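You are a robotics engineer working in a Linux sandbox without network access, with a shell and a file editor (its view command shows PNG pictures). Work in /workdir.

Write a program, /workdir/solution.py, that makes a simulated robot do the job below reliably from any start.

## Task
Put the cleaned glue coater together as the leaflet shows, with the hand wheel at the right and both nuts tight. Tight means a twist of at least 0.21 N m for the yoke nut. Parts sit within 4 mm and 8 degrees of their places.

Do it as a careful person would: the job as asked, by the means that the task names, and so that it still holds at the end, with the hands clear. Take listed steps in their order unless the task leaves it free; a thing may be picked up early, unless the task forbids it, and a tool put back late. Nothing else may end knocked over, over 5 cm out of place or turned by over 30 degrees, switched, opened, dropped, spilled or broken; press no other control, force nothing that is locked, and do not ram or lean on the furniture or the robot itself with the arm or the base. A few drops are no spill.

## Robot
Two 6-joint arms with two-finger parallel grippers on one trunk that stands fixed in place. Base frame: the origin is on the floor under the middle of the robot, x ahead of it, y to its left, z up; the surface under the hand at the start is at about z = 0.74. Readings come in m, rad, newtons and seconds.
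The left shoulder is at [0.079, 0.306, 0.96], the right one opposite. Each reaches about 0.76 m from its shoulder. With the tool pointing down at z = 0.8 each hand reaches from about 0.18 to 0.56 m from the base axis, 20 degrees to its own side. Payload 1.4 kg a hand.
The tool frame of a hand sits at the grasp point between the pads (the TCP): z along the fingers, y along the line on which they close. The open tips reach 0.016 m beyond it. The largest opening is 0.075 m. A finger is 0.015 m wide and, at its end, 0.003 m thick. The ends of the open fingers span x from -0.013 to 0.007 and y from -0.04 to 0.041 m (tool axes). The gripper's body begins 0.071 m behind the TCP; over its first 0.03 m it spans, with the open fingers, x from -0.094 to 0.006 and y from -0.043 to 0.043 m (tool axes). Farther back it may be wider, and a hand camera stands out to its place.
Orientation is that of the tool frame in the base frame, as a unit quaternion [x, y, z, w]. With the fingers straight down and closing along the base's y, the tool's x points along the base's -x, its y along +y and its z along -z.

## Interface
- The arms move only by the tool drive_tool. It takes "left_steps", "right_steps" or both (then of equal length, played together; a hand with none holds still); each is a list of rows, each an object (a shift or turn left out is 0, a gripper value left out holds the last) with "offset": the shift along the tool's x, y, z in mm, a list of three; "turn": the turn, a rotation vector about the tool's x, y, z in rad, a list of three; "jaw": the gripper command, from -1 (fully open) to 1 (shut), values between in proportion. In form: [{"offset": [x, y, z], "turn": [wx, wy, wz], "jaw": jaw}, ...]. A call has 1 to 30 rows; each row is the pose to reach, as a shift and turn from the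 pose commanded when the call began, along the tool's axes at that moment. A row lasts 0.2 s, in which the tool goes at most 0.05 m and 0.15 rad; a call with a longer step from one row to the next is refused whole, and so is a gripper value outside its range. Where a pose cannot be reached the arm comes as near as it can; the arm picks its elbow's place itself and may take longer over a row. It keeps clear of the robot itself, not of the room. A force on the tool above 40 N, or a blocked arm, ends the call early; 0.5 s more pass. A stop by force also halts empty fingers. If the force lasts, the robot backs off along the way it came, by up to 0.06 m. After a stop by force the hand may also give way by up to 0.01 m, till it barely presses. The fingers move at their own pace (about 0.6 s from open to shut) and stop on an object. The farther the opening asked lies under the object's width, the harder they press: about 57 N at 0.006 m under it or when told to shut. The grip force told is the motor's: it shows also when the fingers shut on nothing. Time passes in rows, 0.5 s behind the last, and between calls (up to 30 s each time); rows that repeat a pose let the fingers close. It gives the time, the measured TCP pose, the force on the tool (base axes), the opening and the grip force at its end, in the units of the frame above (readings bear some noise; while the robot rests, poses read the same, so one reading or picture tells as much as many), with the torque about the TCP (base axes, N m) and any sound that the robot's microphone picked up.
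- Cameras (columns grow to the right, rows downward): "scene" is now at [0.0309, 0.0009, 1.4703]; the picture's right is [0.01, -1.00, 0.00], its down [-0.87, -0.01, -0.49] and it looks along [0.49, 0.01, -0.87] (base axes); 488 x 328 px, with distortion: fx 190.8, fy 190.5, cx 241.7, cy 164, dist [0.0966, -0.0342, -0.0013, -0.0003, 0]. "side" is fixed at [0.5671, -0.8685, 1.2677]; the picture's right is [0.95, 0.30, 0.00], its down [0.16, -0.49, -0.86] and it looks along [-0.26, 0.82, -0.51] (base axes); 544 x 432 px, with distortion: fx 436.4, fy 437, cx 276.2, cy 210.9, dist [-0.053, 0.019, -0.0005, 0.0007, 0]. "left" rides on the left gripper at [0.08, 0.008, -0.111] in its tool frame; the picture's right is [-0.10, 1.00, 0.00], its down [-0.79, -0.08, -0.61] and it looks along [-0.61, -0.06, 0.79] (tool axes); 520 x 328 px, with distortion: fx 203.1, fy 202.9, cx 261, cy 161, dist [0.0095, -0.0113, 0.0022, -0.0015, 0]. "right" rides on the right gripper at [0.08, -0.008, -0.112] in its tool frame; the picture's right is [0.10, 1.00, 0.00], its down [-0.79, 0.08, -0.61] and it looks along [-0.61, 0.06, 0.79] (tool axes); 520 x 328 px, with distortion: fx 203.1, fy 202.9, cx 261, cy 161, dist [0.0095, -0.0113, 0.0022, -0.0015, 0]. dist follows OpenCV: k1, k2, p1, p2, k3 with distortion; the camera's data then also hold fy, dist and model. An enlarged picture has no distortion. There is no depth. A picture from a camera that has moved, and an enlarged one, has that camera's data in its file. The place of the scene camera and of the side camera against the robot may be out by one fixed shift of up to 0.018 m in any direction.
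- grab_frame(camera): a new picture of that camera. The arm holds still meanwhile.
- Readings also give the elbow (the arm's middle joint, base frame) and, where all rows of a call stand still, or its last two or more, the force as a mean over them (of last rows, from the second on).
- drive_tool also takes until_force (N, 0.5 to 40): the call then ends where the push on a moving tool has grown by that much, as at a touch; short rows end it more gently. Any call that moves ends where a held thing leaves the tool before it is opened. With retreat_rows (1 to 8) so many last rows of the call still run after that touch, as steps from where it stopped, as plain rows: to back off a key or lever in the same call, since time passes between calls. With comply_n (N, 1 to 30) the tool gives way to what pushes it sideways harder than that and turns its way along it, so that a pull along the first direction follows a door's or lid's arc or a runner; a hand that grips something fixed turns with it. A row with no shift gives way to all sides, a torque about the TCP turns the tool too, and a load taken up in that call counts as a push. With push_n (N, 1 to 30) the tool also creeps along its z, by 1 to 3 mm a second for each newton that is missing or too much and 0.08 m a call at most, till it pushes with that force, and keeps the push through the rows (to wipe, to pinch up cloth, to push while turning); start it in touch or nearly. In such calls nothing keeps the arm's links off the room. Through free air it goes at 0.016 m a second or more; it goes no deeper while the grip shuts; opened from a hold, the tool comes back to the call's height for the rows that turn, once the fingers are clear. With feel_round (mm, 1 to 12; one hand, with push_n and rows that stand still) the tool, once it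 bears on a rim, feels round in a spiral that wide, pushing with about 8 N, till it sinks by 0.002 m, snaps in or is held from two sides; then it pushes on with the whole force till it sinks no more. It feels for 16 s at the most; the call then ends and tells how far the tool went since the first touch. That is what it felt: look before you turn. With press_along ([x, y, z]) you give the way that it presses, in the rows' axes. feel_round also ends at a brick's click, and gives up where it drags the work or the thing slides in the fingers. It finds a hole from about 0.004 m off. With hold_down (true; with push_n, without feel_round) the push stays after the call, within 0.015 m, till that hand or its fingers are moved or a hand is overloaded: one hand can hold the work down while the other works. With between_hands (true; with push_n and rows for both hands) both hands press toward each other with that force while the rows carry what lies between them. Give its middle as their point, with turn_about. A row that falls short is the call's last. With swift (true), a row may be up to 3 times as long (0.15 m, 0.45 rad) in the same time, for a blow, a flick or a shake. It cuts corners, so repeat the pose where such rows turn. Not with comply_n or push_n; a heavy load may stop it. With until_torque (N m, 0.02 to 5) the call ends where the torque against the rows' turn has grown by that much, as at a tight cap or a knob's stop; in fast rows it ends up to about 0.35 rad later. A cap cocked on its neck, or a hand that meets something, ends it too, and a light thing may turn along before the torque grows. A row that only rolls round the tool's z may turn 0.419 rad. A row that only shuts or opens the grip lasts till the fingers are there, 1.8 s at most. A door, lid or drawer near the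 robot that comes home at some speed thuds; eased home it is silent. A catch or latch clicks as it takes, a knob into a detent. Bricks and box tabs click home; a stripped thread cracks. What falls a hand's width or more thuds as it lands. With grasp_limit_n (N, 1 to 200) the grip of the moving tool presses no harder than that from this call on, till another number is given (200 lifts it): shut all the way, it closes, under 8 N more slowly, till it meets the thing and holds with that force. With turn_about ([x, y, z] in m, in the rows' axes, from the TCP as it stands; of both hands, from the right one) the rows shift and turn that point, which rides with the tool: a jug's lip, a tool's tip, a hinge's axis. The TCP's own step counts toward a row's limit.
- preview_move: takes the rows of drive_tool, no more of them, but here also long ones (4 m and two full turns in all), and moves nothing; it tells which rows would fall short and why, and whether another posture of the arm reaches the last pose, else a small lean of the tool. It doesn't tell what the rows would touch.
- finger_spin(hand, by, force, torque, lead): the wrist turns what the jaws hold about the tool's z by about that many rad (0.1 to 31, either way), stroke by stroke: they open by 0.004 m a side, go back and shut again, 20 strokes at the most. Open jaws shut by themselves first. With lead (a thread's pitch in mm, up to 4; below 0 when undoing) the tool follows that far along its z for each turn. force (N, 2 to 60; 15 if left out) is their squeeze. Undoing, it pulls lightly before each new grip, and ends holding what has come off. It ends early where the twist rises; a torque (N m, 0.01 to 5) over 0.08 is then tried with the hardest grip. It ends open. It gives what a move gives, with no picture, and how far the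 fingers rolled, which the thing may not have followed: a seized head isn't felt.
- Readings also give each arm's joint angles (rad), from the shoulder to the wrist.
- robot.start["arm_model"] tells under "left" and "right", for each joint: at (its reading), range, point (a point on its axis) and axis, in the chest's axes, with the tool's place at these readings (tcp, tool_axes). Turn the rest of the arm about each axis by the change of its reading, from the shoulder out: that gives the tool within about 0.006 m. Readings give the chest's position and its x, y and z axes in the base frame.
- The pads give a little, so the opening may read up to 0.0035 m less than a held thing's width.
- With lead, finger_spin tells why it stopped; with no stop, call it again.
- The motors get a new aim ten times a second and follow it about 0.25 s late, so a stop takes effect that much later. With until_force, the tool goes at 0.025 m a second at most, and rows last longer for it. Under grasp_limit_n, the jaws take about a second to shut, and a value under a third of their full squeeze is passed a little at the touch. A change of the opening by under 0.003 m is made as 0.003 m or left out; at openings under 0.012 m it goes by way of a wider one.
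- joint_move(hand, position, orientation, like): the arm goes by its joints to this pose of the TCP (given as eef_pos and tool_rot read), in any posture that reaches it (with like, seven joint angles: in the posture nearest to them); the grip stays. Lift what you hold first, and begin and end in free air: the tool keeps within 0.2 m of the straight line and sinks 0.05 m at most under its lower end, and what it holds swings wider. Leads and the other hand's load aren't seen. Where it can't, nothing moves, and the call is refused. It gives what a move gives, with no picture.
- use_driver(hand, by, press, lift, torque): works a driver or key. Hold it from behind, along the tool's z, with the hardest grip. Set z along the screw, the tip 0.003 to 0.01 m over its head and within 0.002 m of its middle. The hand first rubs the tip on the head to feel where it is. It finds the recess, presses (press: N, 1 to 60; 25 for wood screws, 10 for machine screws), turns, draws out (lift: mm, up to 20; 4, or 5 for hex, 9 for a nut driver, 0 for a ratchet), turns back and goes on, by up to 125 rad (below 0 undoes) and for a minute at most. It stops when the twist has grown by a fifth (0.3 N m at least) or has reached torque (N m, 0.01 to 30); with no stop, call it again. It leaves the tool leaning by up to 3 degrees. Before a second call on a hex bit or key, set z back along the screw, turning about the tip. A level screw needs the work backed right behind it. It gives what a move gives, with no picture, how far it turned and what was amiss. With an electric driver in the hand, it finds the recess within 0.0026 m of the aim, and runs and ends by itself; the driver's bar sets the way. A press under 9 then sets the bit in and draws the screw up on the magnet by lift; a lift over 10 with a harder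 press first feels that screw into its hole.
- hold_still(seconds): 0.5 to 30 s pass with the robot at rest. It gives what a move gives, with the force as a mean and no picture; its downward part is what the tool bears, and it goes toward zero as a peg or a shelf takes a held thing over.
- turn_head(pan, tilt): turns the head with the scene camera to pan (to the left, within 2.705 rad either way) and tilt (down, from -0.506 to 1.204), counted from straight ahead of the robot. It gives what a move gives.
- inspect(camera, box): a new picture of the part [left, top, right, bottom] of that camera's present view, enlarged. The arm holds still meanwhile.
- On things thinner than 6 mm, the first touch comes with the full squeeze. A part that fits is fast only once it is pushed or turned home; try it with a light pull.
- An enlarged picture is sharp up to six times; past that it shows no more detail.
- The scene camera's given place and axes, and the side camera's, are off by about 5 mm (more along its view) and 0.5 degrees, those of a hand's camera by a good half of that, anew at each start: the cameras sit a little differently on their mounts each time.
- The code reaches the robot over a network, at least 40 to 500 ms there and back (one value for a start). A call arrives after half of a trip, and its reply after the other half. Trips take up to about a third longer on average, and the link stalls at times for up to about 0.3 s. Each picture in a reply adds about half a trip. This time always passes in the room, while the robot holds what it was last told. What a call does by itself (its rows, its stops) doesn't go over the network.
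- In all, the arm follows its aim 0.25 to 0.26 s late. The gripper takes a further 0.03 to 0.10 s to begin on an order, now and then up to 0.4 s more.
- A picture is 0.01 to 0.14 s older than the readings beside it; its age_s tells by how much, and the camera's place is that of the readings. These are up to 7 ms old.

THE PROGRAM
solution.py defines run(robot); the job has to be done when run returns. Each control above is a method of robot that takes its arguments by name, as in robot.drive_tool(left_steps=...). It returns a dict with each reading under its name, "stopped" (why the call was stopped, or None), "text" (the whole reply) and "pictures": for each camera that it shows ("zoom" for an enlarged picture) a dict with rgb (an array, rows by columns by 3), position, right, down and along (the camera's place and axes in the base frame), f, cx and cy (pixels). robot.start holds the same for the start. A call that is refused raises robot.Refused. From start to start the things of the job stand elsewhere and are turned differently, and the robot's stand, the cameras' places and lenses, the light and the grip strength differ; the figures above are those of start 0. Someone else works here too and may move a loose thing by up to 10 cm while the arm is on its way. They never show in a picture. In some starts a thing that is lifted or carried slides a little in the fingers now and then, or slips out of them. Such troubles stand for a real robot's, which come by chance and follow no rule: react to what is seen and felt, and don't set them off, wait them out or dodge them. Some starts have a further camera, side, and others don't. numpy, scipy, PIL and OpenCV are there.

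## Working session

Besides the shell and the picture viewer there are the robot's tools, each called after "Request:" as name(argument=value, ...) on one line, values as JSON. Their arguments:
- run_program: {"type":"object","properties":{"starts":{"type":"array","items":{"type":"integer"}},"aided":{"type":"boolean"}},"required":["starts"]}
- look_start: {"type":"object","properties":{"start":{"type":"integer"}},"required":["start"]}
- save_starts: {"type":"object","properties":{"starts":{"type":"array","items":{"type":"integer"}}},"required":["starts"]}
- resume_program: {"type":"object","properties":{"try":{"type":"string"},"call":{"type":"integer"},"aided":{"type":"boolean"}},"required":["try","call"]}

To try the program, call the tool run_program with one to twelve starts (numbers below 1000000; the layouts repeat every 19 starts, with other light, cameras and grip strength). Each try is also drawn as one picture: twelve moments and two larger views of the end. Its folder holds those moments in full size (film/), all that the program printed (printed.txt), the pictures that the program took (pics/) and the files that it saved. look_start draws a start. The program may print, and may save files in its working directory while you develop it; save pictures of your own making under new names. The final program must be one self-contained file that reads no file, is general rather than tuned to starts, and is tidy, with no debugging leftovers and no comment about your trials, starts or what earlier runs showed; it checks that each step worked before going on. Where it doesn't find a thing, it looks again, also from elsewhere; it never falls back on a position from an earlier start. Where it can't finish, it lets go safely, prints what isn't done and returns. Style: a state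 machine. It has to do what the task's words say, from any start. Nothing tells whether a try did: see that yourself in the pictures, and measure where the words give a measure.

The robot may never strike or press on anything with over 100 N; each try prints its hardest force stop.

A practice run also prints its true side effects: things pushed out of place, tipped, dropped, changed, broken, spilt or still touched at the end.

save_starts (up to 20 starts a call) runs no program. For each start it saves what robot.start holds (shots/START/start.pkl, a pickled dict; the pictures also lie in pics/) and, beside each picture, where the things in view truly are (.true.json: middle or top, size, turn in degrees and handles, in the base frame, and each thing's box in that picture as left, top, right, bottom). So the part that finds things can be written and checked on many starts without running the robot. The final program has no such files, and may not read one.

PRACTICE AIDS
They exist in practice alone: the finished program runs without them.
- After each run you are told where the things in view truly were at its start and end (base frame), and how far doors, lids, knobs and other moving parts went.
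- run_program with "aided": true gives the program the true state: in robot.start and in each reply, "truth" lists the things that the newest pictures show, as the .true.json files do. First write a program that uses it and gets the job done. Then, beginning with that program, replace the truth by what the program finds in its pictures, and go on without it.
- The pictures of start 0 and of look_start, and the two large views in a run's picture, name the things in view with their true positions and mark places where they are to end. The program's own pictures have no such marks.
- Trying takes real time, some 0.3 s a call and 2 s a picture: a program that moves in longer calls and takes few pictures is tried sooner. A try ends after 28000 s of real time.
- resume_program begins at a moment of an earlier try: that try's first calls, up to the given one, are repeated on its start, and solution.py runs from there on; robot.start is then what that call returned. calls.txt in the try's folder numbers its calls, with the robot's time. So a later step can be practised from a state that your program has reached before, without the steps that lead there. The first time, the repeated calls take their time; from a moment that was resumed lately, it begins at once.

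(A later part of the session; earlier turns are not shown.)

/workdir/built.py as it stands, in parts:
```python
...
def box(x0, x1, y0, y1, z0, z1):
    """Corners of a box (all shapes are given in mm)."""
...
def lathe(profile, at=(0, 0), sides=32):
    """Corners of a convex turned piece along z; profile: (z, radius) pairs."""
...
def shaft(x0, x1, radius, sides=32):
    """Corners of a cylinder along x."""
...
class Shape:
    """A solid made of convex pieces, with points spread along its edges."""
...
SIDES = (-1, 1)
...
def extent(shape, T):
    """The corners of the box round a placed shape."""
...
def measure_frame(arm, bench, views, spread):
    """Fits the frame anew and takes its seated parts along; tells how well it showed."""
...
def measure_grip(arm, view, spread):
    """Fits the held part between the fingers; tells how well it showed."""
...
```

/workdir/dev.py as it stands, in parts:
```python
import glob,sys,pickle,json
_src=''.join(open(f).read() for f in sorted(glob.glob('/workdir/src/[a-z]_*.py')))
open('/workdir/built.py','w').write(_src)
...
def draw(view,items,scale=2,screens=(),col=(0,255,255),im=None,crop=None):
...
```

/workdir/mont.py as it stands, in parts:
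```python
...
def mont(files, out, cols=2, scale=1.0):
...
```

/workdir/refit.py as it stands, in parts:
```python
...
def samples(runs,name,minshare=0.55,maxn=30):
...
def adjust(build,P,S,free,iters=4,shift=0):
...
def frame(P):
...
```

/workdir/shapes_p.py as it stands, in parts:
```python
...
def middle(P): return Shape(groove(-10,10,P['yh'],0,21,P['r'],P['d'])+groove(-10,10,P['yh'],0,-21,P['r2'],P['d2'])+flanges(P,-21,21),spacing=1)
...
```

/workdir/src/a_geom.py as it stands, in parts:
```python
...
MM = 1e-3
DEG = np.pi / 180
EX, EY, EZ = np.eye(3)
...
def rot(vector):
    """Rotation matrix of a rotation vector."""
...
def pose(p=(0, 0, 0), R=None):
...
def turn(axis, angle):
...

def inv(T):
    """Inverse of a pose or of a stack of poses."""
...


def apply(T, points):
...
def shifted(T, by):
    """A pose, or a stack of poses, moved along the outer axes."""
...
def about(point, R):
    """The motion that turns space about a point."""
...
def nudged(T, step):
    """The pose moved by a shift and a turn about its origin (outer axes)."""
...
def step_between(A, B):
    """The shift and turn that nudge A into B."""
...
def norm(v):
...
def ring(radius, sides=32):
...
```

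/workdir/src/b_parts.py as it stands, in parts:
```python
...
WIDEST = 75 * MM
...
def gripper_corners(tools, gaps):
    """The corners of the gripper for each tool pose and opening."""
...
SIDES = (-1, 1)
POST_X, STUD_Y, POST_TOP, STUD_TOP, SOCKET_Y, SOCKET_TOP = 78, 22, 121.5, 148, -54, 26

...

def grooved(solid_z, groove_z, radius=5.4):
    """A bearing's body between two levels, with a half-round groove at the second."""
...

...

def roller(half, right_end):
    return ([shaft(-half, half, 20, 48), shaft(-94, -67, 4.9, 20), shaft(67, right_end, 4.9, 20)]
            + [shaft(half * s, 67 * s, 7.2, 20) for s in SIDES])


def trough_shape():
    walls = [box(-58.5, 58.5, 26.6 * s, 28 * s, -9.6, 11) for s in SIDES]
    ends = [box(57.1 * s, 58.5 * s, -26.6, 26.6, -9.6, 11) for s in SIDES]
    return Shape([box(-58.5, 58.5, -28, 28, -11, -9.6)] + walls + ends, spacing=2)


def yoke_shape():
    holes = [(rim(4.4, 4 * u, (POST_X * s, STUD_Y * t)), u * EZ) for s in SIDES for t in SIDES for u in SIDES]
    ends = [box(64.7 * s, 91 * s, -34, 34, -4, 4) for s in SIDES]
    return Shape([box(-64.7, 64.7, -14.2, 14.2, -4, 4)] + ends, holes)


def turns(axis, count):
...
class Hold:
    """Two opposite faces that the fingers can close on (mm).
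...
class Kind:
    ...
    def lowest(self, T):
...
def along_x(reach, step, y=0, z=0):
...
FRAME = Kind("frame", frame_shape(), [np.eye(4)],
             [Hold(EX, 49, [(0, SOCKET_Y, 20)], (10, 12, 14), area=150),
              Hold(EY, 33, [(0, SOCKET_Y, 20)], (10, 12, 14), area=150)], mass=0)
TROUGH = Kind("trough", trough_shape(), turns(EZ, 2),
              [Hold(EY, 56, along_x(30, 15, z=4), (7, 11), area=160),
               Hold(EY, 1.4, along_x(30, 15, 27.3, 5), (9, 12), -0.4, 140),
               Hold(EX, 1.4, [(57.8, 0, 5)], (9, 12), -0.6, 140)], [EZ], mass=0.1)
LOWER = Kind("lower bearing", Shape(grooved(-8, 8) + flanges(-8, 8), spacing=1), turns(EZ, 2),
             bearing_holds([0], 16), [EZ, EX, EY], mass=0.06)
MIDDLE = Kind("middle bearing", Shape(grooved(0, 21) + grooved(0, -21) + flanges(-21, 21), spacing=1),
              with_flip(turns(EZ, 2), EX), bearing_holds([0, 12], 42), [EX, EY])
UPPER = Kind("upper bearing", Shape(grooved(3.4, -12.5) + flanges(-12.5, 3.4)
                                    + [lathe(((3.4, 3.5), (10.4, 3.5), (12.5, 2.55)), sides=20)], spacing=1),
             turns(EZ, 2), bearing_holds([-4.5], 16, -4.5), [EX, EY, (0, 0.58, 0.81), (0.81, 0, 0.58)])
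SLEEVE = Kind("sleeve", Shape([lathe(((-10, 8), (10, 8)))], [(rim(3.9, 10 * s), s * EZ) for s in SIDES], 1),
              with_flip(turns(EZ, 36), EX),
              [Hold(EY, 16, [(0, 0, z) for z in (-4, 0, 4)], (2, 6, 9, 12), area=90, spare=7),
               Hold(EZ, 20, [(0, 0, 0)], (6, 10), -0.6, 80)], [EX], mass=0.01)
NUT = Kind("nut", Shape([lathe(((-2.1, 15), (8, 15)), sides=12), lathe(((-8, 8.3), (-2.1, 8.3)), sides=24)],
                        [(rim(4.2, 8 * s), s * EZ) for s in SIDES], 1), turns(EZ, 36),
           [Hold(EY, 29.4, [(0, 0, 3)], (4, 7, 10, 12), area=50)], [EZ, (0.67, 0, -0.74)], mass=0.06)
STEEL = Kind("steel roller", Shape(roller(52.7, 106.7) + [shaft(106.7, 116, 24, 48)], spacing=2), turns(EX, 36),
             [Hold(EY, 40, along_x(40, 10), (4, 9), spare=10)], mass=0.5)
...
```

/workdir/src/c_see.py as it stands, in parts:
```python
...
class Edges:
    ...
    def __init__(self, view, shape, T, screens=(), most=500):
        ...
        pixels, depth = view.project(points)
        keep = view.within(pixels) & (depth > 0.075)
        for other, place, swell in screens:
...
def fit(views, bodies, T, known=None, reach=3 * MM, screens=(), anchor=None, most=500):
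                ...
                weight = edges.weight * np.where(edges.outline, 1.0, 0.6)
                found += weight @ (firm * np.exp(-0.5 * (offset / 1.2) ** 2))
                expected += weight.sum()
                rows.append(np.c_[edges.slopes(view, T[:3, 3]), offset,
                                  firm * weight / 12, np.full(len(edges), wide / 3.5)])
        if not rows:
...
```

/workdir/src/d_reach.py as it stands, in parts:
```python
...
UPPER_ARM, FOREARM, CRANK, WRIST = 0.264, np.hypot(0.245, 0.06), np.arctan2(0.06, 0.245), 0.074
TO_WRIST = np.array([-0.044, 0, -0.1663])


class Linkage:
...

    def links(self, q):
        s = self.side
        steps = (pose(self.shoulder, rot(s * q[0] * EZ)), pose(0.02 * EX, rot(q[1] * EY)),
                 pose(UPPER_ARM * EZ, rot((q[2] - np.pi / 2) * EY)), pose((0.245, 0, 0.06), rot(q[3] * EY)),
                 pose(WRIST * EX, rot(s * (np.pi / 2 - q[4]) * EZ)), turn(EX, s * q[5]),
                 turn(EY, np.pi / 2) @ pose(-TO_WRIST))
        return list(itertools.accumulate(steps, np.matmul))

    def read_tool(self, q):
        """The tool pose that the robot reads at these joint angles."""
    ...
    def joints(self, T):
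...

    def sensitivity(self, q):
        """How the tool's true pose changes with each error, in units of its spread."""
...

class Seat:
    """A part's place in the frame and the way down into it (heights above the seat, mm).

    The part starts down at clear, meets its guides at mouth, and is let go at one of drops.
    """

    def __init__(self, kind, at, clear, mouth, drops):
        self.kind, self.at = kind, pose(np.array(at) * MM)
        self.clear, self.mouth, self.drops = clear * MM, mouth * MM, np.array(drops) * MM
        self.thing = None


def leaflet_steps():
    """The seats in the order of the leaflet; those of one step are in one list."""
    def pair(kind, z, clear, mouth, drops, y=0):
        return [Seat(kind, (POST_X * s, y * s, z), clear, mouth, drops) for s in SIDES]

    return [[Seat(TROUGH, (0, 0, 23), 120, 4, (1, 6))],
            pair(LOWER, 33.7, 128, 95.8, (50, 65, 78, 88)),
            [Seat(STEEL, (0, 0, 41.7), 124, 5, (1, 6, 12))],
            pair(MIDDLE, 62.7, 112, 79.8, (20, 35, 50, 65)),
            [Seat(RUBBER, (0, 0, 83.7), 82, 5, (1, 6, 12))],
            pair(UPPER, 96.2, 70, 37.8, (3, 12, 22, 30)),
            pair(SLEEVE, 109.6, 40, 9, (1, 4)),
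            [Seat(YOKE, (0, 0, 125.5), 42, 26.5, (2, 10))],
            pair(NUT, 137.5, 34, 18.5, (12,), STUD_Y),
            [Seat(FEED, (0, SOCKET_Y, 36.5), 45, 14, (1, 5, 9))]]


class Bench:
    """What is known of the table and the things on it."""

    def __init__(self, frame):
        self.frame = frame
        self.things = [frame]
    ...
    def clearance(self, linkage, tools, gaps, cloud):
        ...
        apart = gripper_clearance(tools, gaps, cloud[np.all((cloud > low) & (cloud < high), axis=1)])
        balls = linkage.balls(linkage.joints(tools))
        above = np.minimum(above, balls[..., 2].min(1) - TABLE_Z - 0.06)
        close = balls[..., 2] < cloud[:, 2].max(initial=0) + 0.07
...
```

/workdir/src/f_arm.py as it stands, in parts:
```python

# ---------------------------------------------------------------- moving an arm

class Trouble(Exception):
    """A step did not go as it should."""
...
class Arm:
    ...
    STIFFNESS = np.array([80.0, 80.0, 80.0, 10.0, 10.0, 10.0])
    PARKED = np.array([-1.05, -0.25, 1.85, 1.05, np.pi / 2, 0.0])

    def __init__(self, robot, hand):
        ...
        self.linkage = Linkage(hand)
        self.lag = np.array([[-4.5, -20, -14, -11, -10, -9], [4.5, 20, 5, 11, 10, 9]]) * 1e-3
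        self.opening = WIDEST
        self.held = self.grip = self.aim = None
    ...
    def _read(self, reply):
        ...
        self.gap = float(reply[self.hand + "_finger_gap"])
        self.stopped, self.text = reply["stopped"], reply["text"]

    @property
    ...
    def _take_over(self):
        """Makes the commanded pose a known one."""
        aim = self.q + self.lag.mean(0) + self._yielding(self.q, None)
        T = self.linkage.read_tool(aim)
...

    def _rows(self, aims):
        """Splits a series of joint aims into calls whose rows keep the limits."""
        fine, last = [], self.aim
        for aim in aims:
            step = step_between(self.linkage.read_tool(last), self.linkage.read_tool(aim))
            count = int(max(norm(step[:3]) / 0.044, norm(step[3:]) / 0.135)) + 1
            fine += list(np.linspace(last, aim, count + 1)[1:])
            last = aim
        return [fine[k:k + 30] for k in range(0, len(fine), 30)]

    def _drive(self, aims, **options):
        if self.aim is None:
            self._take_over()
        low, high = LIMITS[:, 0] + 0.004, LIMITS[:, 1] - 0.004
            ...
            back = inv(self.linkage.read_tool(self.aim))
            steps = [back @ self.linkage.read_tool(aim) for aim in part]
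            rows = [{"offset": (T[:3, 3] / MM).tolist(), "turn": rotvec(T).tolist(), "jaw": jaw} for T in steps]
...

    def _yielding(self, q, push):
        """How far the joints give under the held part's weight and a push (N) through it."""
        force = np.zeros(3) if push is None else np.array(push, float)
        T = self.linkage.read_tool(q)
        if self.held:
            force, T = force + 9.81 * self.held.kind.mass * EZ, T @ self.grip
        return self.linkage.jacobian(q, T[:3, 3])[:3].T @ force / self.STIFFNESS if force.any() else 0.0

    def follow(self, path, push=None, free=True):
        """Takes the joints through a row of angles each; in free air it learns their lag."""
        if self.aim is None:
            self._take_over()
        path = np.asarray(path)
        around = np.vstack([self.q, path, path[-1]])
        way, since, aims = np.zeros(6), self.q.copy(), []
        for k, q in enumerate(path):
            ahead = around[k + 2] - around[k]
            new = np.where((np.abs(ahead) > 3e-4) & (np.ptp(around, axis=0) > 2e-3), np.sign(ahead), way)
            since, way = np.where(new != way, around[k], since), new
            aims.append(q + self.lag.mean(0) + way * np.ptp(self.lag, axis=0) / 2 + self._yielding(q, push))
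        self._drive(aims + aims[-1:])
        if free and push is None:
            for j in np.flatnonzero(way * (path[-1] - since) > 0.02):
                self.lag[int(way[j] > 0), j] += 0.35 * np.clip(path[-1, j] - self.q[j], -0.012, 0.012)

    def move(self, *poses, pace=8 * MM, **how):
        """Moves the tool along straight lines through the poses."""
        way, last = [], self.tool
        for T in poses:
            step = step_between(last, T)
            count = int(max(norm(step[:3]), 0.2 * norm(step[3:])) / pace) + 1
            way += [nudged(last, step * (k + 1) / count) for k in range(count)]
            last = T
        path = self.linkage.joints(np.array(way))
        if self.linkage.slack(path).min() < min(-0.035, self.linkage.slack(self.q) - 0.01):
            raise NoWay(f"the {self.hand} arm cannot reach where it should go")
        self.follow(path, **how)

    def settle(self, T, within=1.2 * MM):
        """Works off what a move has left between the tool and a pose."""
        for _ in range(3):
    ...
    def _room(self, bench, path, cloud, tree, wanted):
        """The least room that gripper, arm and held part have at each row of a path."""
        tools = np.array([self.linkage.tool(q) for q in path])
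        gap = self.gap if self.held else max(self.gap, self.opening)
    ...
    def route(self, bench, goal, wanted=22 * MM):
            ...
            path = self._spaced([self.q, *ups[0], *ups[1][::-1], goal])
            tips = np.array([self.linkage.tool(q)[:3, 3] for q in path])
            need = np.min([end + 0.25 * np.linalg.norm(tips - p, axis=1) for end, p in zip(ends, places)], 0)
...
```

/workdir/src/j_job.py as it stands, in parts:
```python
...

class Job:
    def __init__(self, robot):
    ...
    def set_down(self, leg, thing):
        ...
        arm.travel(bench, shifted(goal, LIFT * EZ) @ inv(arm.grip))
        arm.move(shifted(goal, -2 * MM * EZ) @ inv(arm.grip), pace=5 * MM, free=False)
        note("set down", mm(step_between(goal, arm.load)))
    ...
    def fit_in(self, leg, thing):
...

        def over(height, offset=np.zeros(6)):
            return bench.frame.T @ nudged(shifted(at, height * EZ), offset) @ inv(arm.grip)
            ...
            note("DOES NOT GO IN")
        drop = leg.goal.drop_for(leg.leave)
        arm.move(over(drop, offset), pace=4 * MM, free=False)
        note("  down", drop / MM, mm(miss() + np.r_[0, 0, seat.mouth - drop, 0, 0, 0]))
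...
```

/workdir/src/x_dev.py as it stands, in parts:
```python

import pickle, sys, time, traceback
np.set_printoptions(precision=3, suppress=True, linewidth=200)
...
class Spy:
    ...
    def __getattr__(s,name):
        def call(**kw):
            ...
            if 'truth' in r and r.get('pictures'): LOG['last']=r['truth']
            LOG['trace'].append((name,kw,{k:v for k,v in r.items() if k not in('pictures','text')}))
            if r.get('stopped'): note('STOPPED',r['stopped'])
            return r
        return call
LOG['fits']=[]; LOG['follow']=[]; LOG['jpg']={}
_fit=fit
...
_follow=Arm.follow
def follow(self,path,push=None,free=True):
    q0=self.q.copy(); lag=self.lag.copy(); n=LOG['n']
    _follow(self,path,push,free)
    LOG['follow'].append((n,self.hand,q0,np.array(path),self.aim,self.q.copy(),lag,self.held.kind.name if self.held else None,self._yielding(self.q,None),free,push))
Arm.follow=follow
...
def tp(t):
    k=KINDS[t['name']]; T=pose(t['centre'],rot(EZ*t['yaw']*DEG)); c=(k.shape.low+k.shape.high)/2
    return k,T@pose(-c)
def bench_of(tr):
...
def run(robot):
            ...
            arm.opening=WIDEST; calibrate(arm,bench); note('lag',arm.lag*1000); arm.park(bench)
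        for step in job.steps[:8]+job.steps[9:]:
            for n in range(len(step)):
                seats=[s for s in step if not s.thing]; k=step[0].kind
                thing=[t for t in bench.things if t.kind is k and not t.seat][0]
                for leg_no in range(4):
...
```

View /workdir/v/a.png

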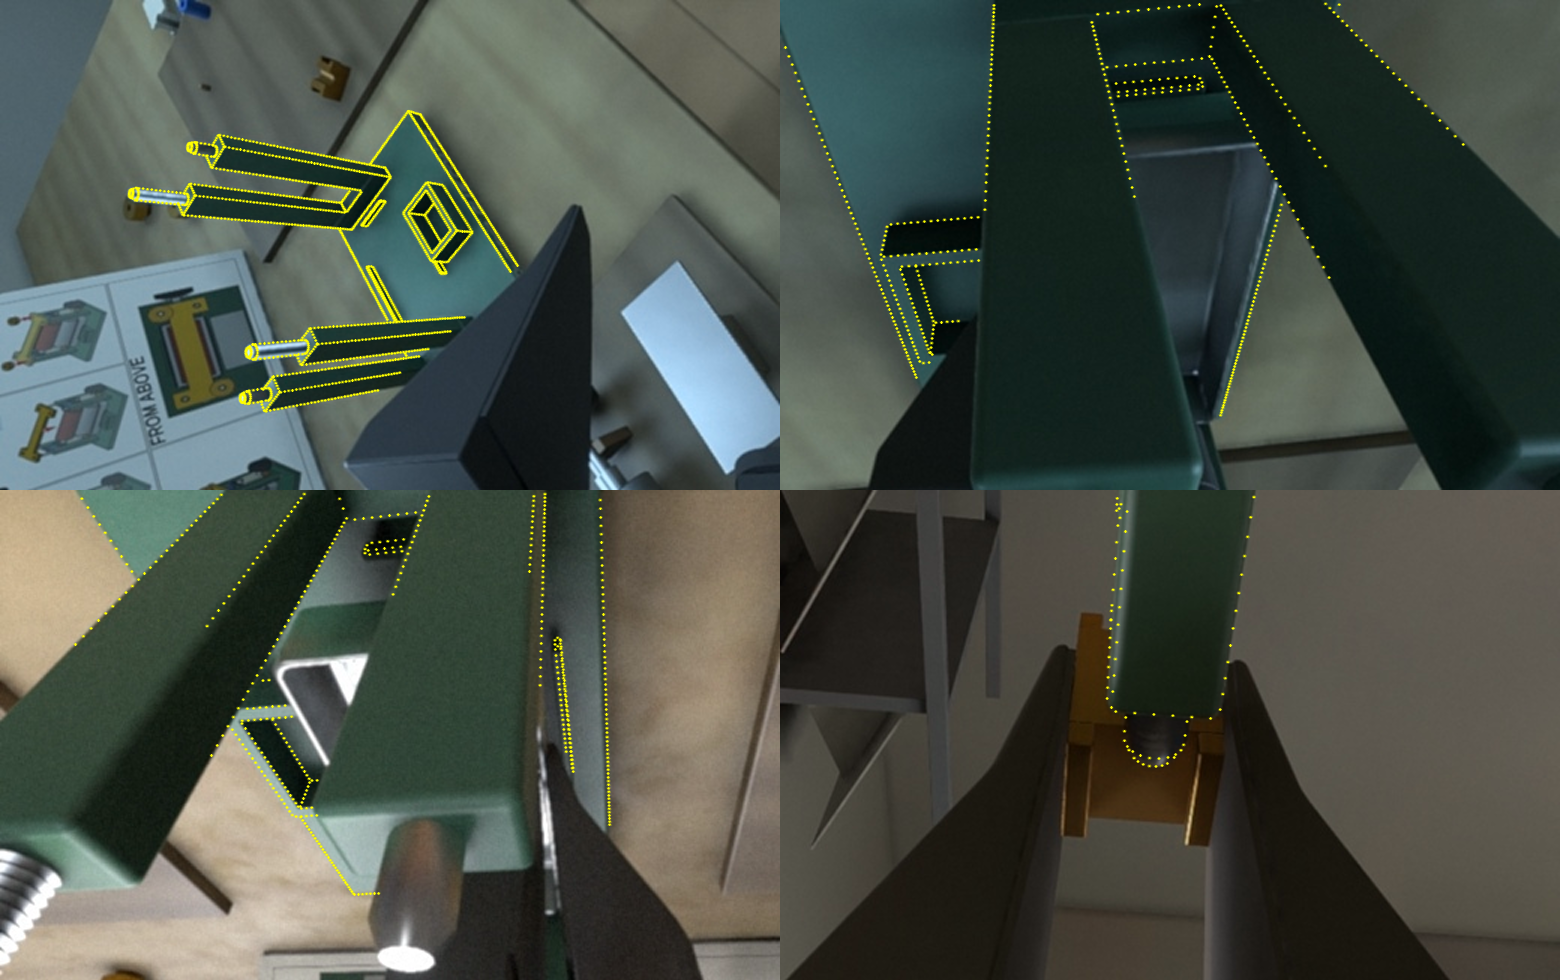

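```bash
cd /workdir && cat > /tmp/a.py <<'E'
from refit import *
R=['012_start9','012_start0','012_start11']
def oval(a,b,r,n=4):
    t=np.linspace(0,np.pi/2,n); c=np.c_[a-r+r*np.cos(t),b-r+r*np.sin(t)]
    return np.vstack([c,c[::-1]*(-1,1),-c,c[::-1]*(1,-1)])
def trough(P):
    top,bot=oval(P['a'],P['b'],P['r']),oval(P['a0'],P['b0'],P['r']); ti,bi=oval(P['a']-P['t'],P['b']-P['t'],P['r']-P['t']),oval(P['a0']-P['t'],P['b0']-P['t'],P['r']-P['t'])
    z0=P['z0']; zf=P['zf']; n=len(top)
    pieces=[np.vstack([np.c_[bot,np.full(n,z)] for z in (z0,zf)])]
    for i in range(n):
        j=(i+1)%n; pieces.append(np.array([(*p[k],z) for p,z in ((top,11),(ti,11),(bot,zf),(bi,zf)) for k in (i,j)]))
    return Shape(pieces,spacing=2)
S=samples(R,'glue trough',0.5,14)
P=dict(a=58.5,b=28,a0=58.5,b0=28,r=4,t=1.4,z0=-11,zf=-9.6)
def tr2(P): return trough({**P,'a0':P['a'],'b0':P['b']})
P,Ts=adjust(tr2,P,S,['b','r','t','z0','zf'],5); sh=tr2(P)
ims=[draw(S[i][0][0],[(sh,Ts[i])],1.5,S[i][2]) for i in (0,1)]
def gro(P,a,b): 
    r=P['r']; t=np.linspace(-np.pi/2,np.pi/2,7); y,z=r*np.sin(t),b+np.sign(a-b)*r*np.cos(t); X=P['x']
    return [box(-X,X,r*s,P['yh']*s,a,b) for s in SIDES]+[np.array([(x,y[k],l) for x in(-X,X) for k in (i,i+1) for l in (a,z[k])]) for i in range(6)]
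def fl(P,a,b): return [box(P['fi']*s,P['x']*s,P['yh']*t,16*t,a,b) for s in SIDES for t in SIDES]
B=dict(x=10,yh=11.7,fi=6.65,r=5.4)
adjust(lambda P:Shape(gro(P,-P['h'],P['h'])+fl(P,-P['h'],P['h']),spacing=1),{**B,'h':8},samples(R,'lower bearing',0.6,16),['x','yh','fi','r','h'],3)
adjust(lambda P:Shape(gro(P,0,P['h'])+gro(P,0,-P['h'])+fl(P,-P['h'],P['h']),spacing=1),{**B,'h':21},samples(R,'middle bearing',0.6,16),['x','yh','fi','r','h'],3)
def up(P): return Shape(gro(P,P['h'],-12.5)+fl(P,-12.5,P['h'])+[lathe(((P['h'],P['pr']),(P['pz'],P['pr']),(P['pt'],P['p2'])),sides=20)],spacing=1)
adjust(up,{**B,'h':3.4,'pr':3.5,'pz':10.4,'pt':12.5,'p2':2.55},samples(R,'upper bearing',0.5,16),['x','yh','fi','r','h','pr','pz','pt','p2'],3)
def st(P): return Shape([shaft(-P['l'],P['l'],P['R'],48),shaft(-94,-P['c'],P['r'],20),shaft(P['c'],P['w'],P['r'],20)]+[shaft(P['l']*s,P['c']*s,P['cr'],20) for s in SIDES]+[shaft(P['w'],116,P['W'],48)],spacing=2)
S=samples(R,'steel roller',0.45,16)
P,Ts=adjust(st,dict(l=52.7,R=20,c=67,r=4.9,cr=7.2,w=106.7,W=24),S,['l','R','c','r','cr','w','W'],4); sh=st(P)
ims+=[draw(S[i][0][0],[(sh,Ts[i])],1.5,S[i][2]) for i in (0,1)]
mont(ims,'v/a.png',2,0.8)
E
OMP_NUM_THREADS=1 python3 /tmp/a.py | grep -v "^[0-9] [0-9]* share [0-9.]* $" | awk 'length>0'
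```

```text
3 7 share 0.648 {'b': 27.54, 'r': 3.27, 't': 1.25, 'z0': -9.97, 'zf': -10.2}
4 7 share 0.647 {'b': 27.58, 'r': 3.23, 't': 1.25, 'z0': -10.12, 'zf': -10.21}
sd {'b': 0.09, 'r': 0.12, 't': 0.03, 'z0': 0.17, 'zf': 0.15}
1 9 share 0.775 {'x': 10.15, 'yh': 11.65, 'fi': 6.84, 'r': 5.35, 'h': 8.11}
2 9 share 0.776 {'x': 10.15, 'yh': 11.66, 'fi': 6.84, 'r': 5.39, 'h': 8.09}
sd {'x': 0.05, 'yh': 0.04, 'fi': 0.04, 'r': 0.03, 'h': 0.06}
1 22 share 0.761 {'x': 10.05, 'yh': 11.92, 'fi': 6.6, 'r': 5.38, 'h': 21.06}
2 22 share 0.762 {'x': 10.02, 'yh': 11.86, 'fi': 6.6, 'r': 5.36, 'h': 20.97}
sd {'x': 0.03, 'yh': 0.05, 'fi': 0.02, 'r': 0.03, 'h': 0.07}
1 10 share 0.690 {'x': 10.08, 'yh': 12.12, 'fi': 6.58, 'r': 5.51, 'h': 3.33, 'pr': 3.36, 'pz': 11.79, 'pt': 12.42, 'p2': 1.78}
2 10 share 0.669 {'x': 10.13, 'yh': 11.93, 'fi': 6.64, 'r': 5.78, 'h': 3.43, 'pr': 3.43, 'pz': 12.17, 'pt': 12.54, 'p2': 1.52}
sd {'x': 0.14, 'yh': 0.08, 'fi': 0.09, 'r': 0.45, 'h': 0.23, 'pr': 0.05, 'pz': 0.35, 'pt': 0.34, 'p2': 0.17}
2 24 share 0.549 {'l': 52.1, 'R': 20.15, 'c': 67.22, 'r': 5.0, 'cr': 7.36, 'w': 105.14, 'W': 23.17}
3 24 share 0.553 {'l': 51.93, 'R': 20.17, 'c': 67.2, 'r': 5.02, 'cr': 7.4, 'w': 104.87, 'W': 23.09}
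sd {'l': 0.14, 'R': 0.08, 'c': 0.13, 'r': 0.03, 'cr': 0.05, 'w': 0.41, 'W': 0.11}
```

View /workdir/v/a.png

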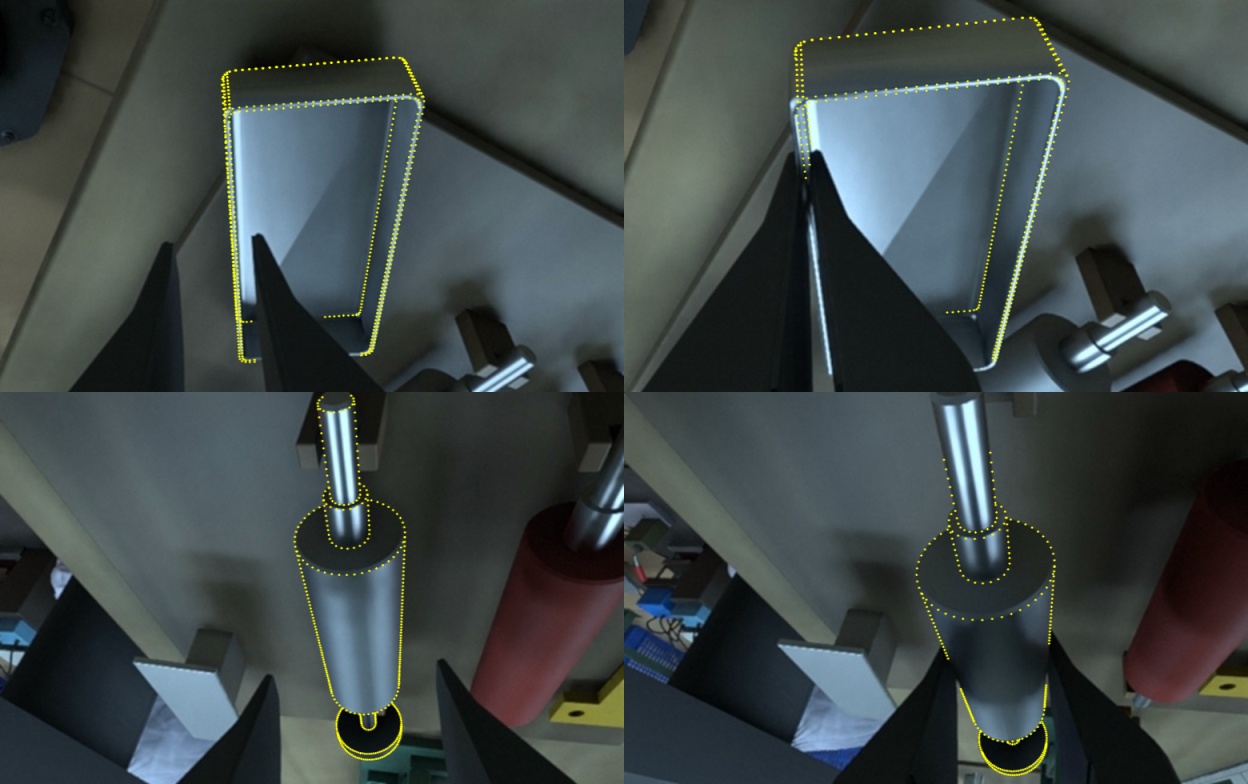

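```bash
cd /workdir && python3 - <<'E'
def sub(p,*pairs):
    p='/workdir/src/'+p; s=open(p).read()
    for a,b in pairs:
        assert a in s,(p,a)
        s=s.replace(a,b)
    open(p,'w').write(s)
open('/workdir/ed.py','w').write('''def sub(p,*pairs):
    p='/workdir/src/'+p; s=open(p).read()
    for a,b in pairs:
        assert s.count(a)==1,(p,s.count(a),a)
        s=s.replace(a,b)
    open(p,'w').write(s)
def between(p,a,b,new):
    p='/workdir/src/'+p; s=open(p).read(); i=s.index(a); j=s.index(b,i) if b else len(s)
    open(p,'w').write(s[:i]+new+s[j:])
''')
from ed import *
between('b_parts.py','POST_X, STUD_Y','def grooved','''POST_X, STUD_Y, POST_TOP, STUD_TOP, SOCKET_Y, SOCKET_TOP = 78, 22, 124, 149.8, -54, 28.3


def frame_shape():
    rounded, sharp = [box(-100, 100, -80.3, 44.2, 2.9, 14.5)], []
    for s in SIDES:
        rounded.append(box(72 * s, 84 * s, -32, 32, 14.5, 28.2))
        for t in SIDES:
            rounded.append(box(72 * s, 84 * s, 12.2 * t, 32 * t, 28.2, POST_TOP))
            radius, top = (3.85, STUD_TOP) if s == t else (3.55, 136)
            sharp.append(lathe(((POST_TOP, radius), (top - 2, radius), (top, 2.5)),
                               (POST_X * s, STUD_Y * t), 20))
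        sharp += [box(-30, 30, 30 * s, 31.5 * s, 14.5, 18.7), box(60.5 * s, 61.8 * s, -14.5, 14.5, 14.5, 18.7),
                  box(20.3 * s, 24.5 * s, SOCKET_Y - 16.6, SOCKET_Y + 16.6, 14.5, SOCKET_TOP),
                  box(-20.3, 20.3, SOCKET_Y + 12.4 * s, SOCKET_Y + 16.6 * s, 14.5, SOCKET_TOP)]
    return Shape(rounded + sharp, spacing=2, rounding=[1.8] * len(rounded) + [0] * len(sharp))


''')
between('b_parts.py','def roller(','def yoke_shape','''def roller(half, right_end):
    return ([shaft(-half, half, 20, 48), shaft(-94, -67.1, 5, 20), shaft(67.1, right_end, 5, 20)]
            + [shaft(half * s, 67.1 * s, 7.35, 20) for s in SIDES])


def trough_shape():
    def outline(inset, z):
        bend = (55.2, 24.5) + ring(3.3 - inset, 8)[:3]
        flat = np.vstack([bend, bend[::-1] * (-1, 1), -bend, bend[::-1] * (1, -1)])
        return np.c_[flat, np.full(len(flat), z)]

    loops = [outline(inset, z) for inset in (0, 1.25) for z in (-9.6, 11)]
    walls = [np.vstack([loop[[k - 1, k]] for loop in loops]) for k in range(12)]
    return Shape([np.vstack([outline(0, -10.6), loops[0]])] + walls, spacing=2)


''')
sub('b_parts.py',('roller(52.7, 106.7) + [shaft(106.7, 116, 24, 48)]','roller(52.3, 106) + [shaft(106, 116, 23.6, 48)]'),
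 ('[Hold(EX, 49, [(0, SOCKET_Y, 20)], (10, 12, 14), area=150),\n              Hold(EY, 33, [(0, SOCKET_Y, 20)], (10, 12, 14), area=150)]','[Hold(EX, 49, [(0, SOCKET_Y, 22.3)], (10, 12, 14), area=150),\n              Hold(EY, 33.2, [(0, SOCKET_Y, 22.3)], (10, 12, 14), area=150)]'),
 ('Hold(EY, 1.4, along_x(30, 15, 27.3, 5)','Hold(EY, 1.5, along_x(30, 15, 27.2, 5)'),('Hold(EX, 1.4, [(57.8, 0, 5)]','Hold(EX, 1.5, [(57.9, 0, 5)]'),
 ('[Hold(EY, 56, along_x','[Hold(EY, 55.6, along_x'))
sub('c_see.py',('(depth > 0.075)','(depth > 0.045)'),
 ('''                found += weight @ (firm * np.exp(-0.5 * (offset / 1.2) ** 2))
''','''                near = np.maximum(0.12 / edges.depth, 1)
                weight /= near ** 2
                found += weight @ (firm * np.exp(-0.5 * (offset / near / 1.2) ** 2))
'''),('np.full(len(edges), wide / 3.5)','near * wide / 3.5'))
sub('a_geom.py',('''def inv(T):''','''def hinge(at, axis, angles):
    """Poses at a point, turned about the axis with this index by each of the angles."""
    T = np.broadcast_to(pose(at), np.shape(angles) + (4, 4)).copy()
    i, j = (axis + 1) % 3, (axis + 2) % 3
    T[..., i, i] = T[..., j, j] = np.cos(angles)
    T[..., j, i], T[..., i, j] = np.sin(angles), -np.sin(angles)
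    return T


def inv(T):'''))
between('d_reach.py','    def links(self, q):','    def read_tool','''    def links(self, q):
        s, q = self.side, np.moveaxis(q, -1, 0)
        steps = (hinge(self.shoulder, 2, s * q[0]), hinge(0.02 * EX, 1, q[1]),
                 hinge(UPPER_ARM * EZ, 1, q[2] - np.pi / 2), hinge((0.245, 0, 0.06), 1, q[3]),
                 hinge(WRIST * EX, 2, s * (np.pi / 2 - q[4])), hinge(0 * EX, 0, s * q[5]), FLANGE)
        return list(itertools.accumulate(steps, np.matmul))

''')
sub('d_reach.py',('TO_WRIST = np.array([-0.044, 0, -0.1663])\n','TO_WRIST = np.array([-0.044, 0, -0.1663])\nFLANGE = turn(EY, np.pi / 2) @ pose(-TO_WRIST)\n'),
 ('''    def sensitivity(self, q):''','''    def off_body(self, q):
        """How far the arm stays from the room that the robot keeps free round its body."""
        corners, balls = gripper_corners(self.read_tool(q), WIDEST), self.balls(q) - self.error[:3]
        room = []
        for points, radius in ((corners, 0.0), (balls, 0.04)):
            x, y, z = np.moveaxis(points, -1, 0)
            deck = np.hypot(np.maximum(x - 0.16, 0), np.maximum(z - 0.865, 0))
            room.append(np.minimum(deck, np.hypot(x + 0.043, y) - 0.03).min(1) - radius)
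        return np.minimum(*room) - 0.018

    def sensitivity(self, q):'''),
 ('''        balls = linkage.balls(linkage.joints(tools))
''','''        q = linkage.joints(tools)
        balls, apart = linkage.balls(q), np.minimum(apart, linkage.off_body(q))
'''))
between('d_reach.py','class Seat:','class Bench','''class Seat:
    """A part's place in the frame and the way down into it (heights above the seat, mm).

    The part starts down at clear, meets its guides at mouth, and is let go at one
    of drops.  It meets them leaning (degrees about x and y) and off to one side
    (mm along x and y), so that an edge catches on them as it slides to the middle.
    """

    def __init__(self, kind, at, clear, mouth, drops, lean=(0, 0), aside=(0, 0)):
        self.kind, self.at = kind, pose(np.array(at) * MM)
        self.clear, self.mouth, self.drops = clear * MM, mouth * MM, np.array(drops) * MM
        self.lean, self.aside = np.array(lean) * DEG, np.array(aside) * MM
        self.thing = None


def leaflet_steps():
    """The seats in the order of the leaflet; those of one step are in one list."""
    def pair(kind, z, *way, y=0):
        return [Seat(kind, (POST_X * s, y * s, z), *way) for s in SIDES]

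    slot = (-5, 10), (3, -3)
    return [[Seat(TROUGH, (0, 0, 25.2), 120, 4, (1, 6))],
            pair(LOWER, 36.1, 128, 95.9, (50, 65, 78, 86), *slot),
            [Seat(STEEL, (0, 0, 43.8), 124, 5, (1, 6, 12))],
            pair(MIDDLE, 65.1, 112, 79.9, (20, 35, 50, 65), *slot),
            [Seat(RUBBER, (0, 0, 85.8), 82, 5, (1, 6, 12))],
            pair(UPPER, 98.6, 70, 37.9, (3, 12, 22, 28), *slot),
            pair(SLEEVE, 112, 40, 9, (1, 4)),
            [Seat(YOKE, (0, 0, 128), 42, 25.8, (2, 10))],
            pair(NUT, 140, 34, 17.8, (12,), y=STUD_Y),
            [Seat(FEED, (0, SOCKET_Y, 39), 45, 13.8, (1, 5), (-6, 4), (-3, -3))]]


''')
between('f_arm.py','    def _rows(self, aims):','    def _drive','''    def _rows(self, aims):
        """Splits a series of joint aims into calls whose rows keep the limits."""
        aims = np.vstack([self.aim, aims])
        while True:
            tools = self.linkage.read_tool(aims)
            steps = inv(tools[:-1]) @ tools[1:]
            long = np.flatnonzero((np.linalg.norm(steps[:, :3, 3], axis=1) > 0.048)
                                  | (np.trace(steps, axis1=1, axis2=2) < 2 + 2 * np.cos(0.145)))
            if not len(long):
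                return [aims[k:k + 30] for k in range(1, len(aims), 30)]
            aims = np.insert(aims, long + 1, (aims[long] + aims[long + 1]) / 2, axis=0)

''')
sub('f_arm.py',('''        self.stopped, self.text = reply["stopped"], reply["text"]
''','''        self.text = reply["text"]
        self.stopped = reply["stopped"] or ("out of reach" if "hand out of reach" in self.text else None)
'''),('steps = [back @ self.linkage.read_tool(aim) for aim in part]','steps = back @ self.linkage.read_tool(part)'),
('tools = np.array([self.linkage.tool(q) for q in path])','tools = self.linkage.tool(np.asarray(path))'),
('tips = np.array([self.linkage.tool(q)[:3, 3] for q in path])','tips = self.linkage.tool(path)[:, :3, 3]'))
between('f_arm.py','    def _yielding(','    def settle','''    def _yielding(self, q, push):
        """How far the joints give under the held part's weight and a push (N) through it."""
        T = self.linkage.read_tool(q)
        if self.held:
            push, T = push + 9.81 * self.held.kind.mass * EZ, T @ self.grip
        return self.linkage.jacobian(q, T[:3, 3])[:3].T @ push / self.STIFFNESS if push.any() else 0.0

    def follow(self, path, pushes=None):
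        """Takes the joints through a row of angles each; without pushes it learns their lag."""
        if self.aim is None:
            self._take_over()
        around = np.vstack([self.q, path, path[-1]])
        moving = np.ptp(around, axis=0) > 2e-3
        way, since, aims = np.zeros(6), self.q, []
        for k, q in enumerate(path):
            ahead = around[k + 2] - around[k]
            new = np.where(moving & (np.abs(ahead) > 3e-4), np.sign(ahead), way)
            since, way = np.where(new != way, around[k], since), new
            give = self._yielding(q, NO_PUSH if pushes is None else pushes[k])
            aims.append(q + self.lag.mean(0) + way * (self.lag[1] - self.lag[0]) / 2 + give)
        self._drive(aims + aims[-1:])
        if pushes is None:
            short = np.clip(path[-1] - self.q, -0.012, 0.012) * (way * (path[-1] - since) > 3e-3)
            self.lag += short * np.where(np.array([[-1], [1]]) == way, 0.55, 0.2)
            self.lag = np.clip(self.lag, self.LAG - 0.022, self.LAG + 0.022)

    def _line(self, poses, pace):
        """Joint angles along straight lines through the poses, and how far along each row is."""
        way, along = [], []
        for k, (A, B) in enumerate(zip([self.tool, *poses], poses)):
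            step = step_between(A, B)
            count = int(max(norm(step[:3]), 0.15 * norm(step[3:])) / pace) + 1
            way += [nudged(A, step * (n + 1) / count) for n in range(count)]
            along += [k + (n + 1) / count for n in range(count)]
        path = self.linkage.joints(np.array(way))
        if self.linkage.slack(path).min() < min(-0.035, self.linkage.slack(self.q) - 0.01):
            raise NoWay(f"the {self.hand} arm cannot reach where it should go")
        return path, along

    def move(self, *poses, pace=8 * MM):
        """Moves the tool through free air, along straight lines through the poses."""
        self.follow(self._line(poses, pace)[0])

    def press(self, *stages, pace=3 * MM):
        """Moves the tool where it may touch; each stage is a pose and the push (N) to have there."""
        path, along = self._line([T for T, _ in stages], pace)
        pushes = np.vstack([NO_PUSH] + [push for _, push in stages])
        self.follow(path, np.transpose([np.interp(along, range(len(pushes)), p) for p in pushes.T]))

''')
sub('f_arm.py',('''        self.lag = np.array([[-4.5, -20, -14, -11, -10, -9], [4.5, 20, 5, 11, 10, 9]]) * 1e-3
''','''        self.lag = self.LAG.copy()
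'''),('''    PARKED =''','''    LAG = np.array([[-4.5, -17, -16, -13, -12, -10], [4, 19, 10, 13, 11, 9]]) * 1e-3
    PARKED ='''),('self._yielding(self.q, None)','self._yielding(self.q, NO_PUSH)'),('class Trouble(Exception):','NO_PUSH = np.zeros(3)\n\n\nclass Trouble(Exception):'),
('# ---------------------------------------------------------------- moving an arm\n\n','# ---------------------------------------------------------------- moving an arm\n\n'))
sub('x_dev.py',('''def follow(self,path,push=None,free=True):''','def follow(self,path,push=None):'),('_follow(self,path,push,free)','_follow(self,path,push); free=push is None'),('self._yielding(self.q,None)','self._yielding(self.q,NO_PUSH)'),
 ("LOG['trace'].append((name,kw,{k:v for k,v in r.items() if k not in('pictures','text')}))","LOG['trace'].append((name,kw,{k:v for k,v in r.items() if k!='pictures'}))"),
 ("if r.get('stopped'): note('STOPPED',r['stopped'])","if r.get('stopped'): note('STOPPED',r['stopped'])\n            for l in r['text'].split('\\n'):\n                if not re.match(r'(clock|left.|right.|chest|head pan|taken|truth|stopped)|.*f, cx and cy',l) or 'out of reach' in l: note('TEXT',l[:200])"),
 ('import pickle,','import re, pickle,'),("return k,T@pose(-c)","return k,T@pose(-c+(1.5e-3*EZ+0*c if 0 else 0)) if k is not FRAME else T@pose((0,0.0178,-0.074))"))
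sub('j_job.py',('arm.move(shifted(goal, -2 * MM * EZ) @ inv(arm.grip), pace=5 * MM, free=False)','arm.press((shifted(goal, -2 * MM * EZ) @ inv(arm.grip), NO_PUSH), pace=5 * MM)'))
between('j_job.py','        def over(height','        drop = leg.goal','''        foot = np.r_[at[:2, 3], thing.kind.lowest(at)]

        def over(height, shift=(0, 0), lean=(0, 0)):
            leaning = about(foot, rot(np.r_[lean, 0])) @ at
            return bench.frame.T @ shifted(leaning, np.r_[shift, height]) @ inv(arm.grip)

        def miss():
            T = inv(bench.frame.T) @ arm.load
            return np.r_[apply(T @ inv(at), foot) - foot - seat.mouth * EZ, step_between(at, T)[3:]]

        def look(spread, wide):
            views = [arm.look(extent(thing.kind.shape, arm.load), 18 * MM)]
            measure_grip(arm, views[0], 1.5 * MM)
            if wide:
                views.append(arm.look(extent(FRAME.shape, bench.frame.T), 0))
            measure_frame(arm, bench, views, spread)

        arm.travel(bench, over(seat.clear))
        look(3 * MM, True)
        arm.move(over(min(seat.clear, seat.mouth + 10 * MM)))
        note("  above", mm(miss()))
        look(1 * MM, True)
        rnd = np.random.default_rng(1)
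        for n in range(TRIALS):
            corner = rnd.choice((-1, 1), 2)
            variant = VARIANTS[n % len(VARIANTS)]
            size, side, down, deep = variant
            err = rnd.uniform(-1, 1, 2) * 1.0 * MM
            lean, aside = seat.lean * corner[::-1] * size, seat.aside * corner
            inward = -np.sign(aside)
            push = lambda s, d: bench.frame.T[:3, :3] @ np.r_[inward * s, -d]
            try:
                arm.move(over(seat.mouth + 10 * MM), over(seat.mouth + 6 * MM, aside + err, lean), pace=4 * MM)
                arm.settle(over(seat.mouth + 6 * MM, aside + err, lean))
                a = miss()
                arm.press((over(seat.mouth - deep * MM, aside + err, lean), push(0, 0)), pace=2 * MM)
                b = miss()
                arm.press((over(seat.mouth - deep * MM, -aside / 3 + err, lean), push(side, down)), pace=1 * MM)
                c = miss()
                arm.press((over(seat.mouth - deep * MM, -aside / 3 + err, lean), push(side, down)), (over(seat.mouth - (deep + 1) * MM, -aside / 3 + err), push(side / 2, down + 1)),
                          (over(seat.mouth - 14 * MM, err), push(0, 0)))
                note("TRIAL", variant, corner, "OK" if miss()[2] < -8 * MM else "FAIL", mm(a)[:3], mm(b)[:3], mm(c), mm(miss()))
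                arm.press((over(seat.mouth + 10 * MM), NO_PUSH))
            except NoWay:
                note("TRIAL noway")
            if n % 6 == 5:
                look(1 * MM, True)
        raise Trouble("end")
''')
sub('j_job.py',('class Job:','TRIALS = 36\nVARIANTS = [(1, 2.5, 1, 3), (1, 1.5, 0, 3), (0.7, 2.5, 1, 3), (1.3, 2.5, 1, 4), (1, 4, 2, 3), (0, 0, 0, 3)]\n\n\nclass Job:'),('arm.move(over(drop, offset), pace=4 * MM, free=False)','arm.press((over(drop), NO_PUSH), pace=4 * MM)'))
sub('x_dev.py',('for step in job.steps[:8]+job.steps[9:]:','for step in job.steps[1:2]:'),("thing=[t for t in bench.things if t.kind is k and not t.seat][0]","thing=min([t for t in bench.things if t.kind is k and not t.seat],key=lambda t:abs(t.place[2]-0.757))"))
E
OMP_NUM_THREADS=1 python3 dev.py
```

```text
(no output)
```

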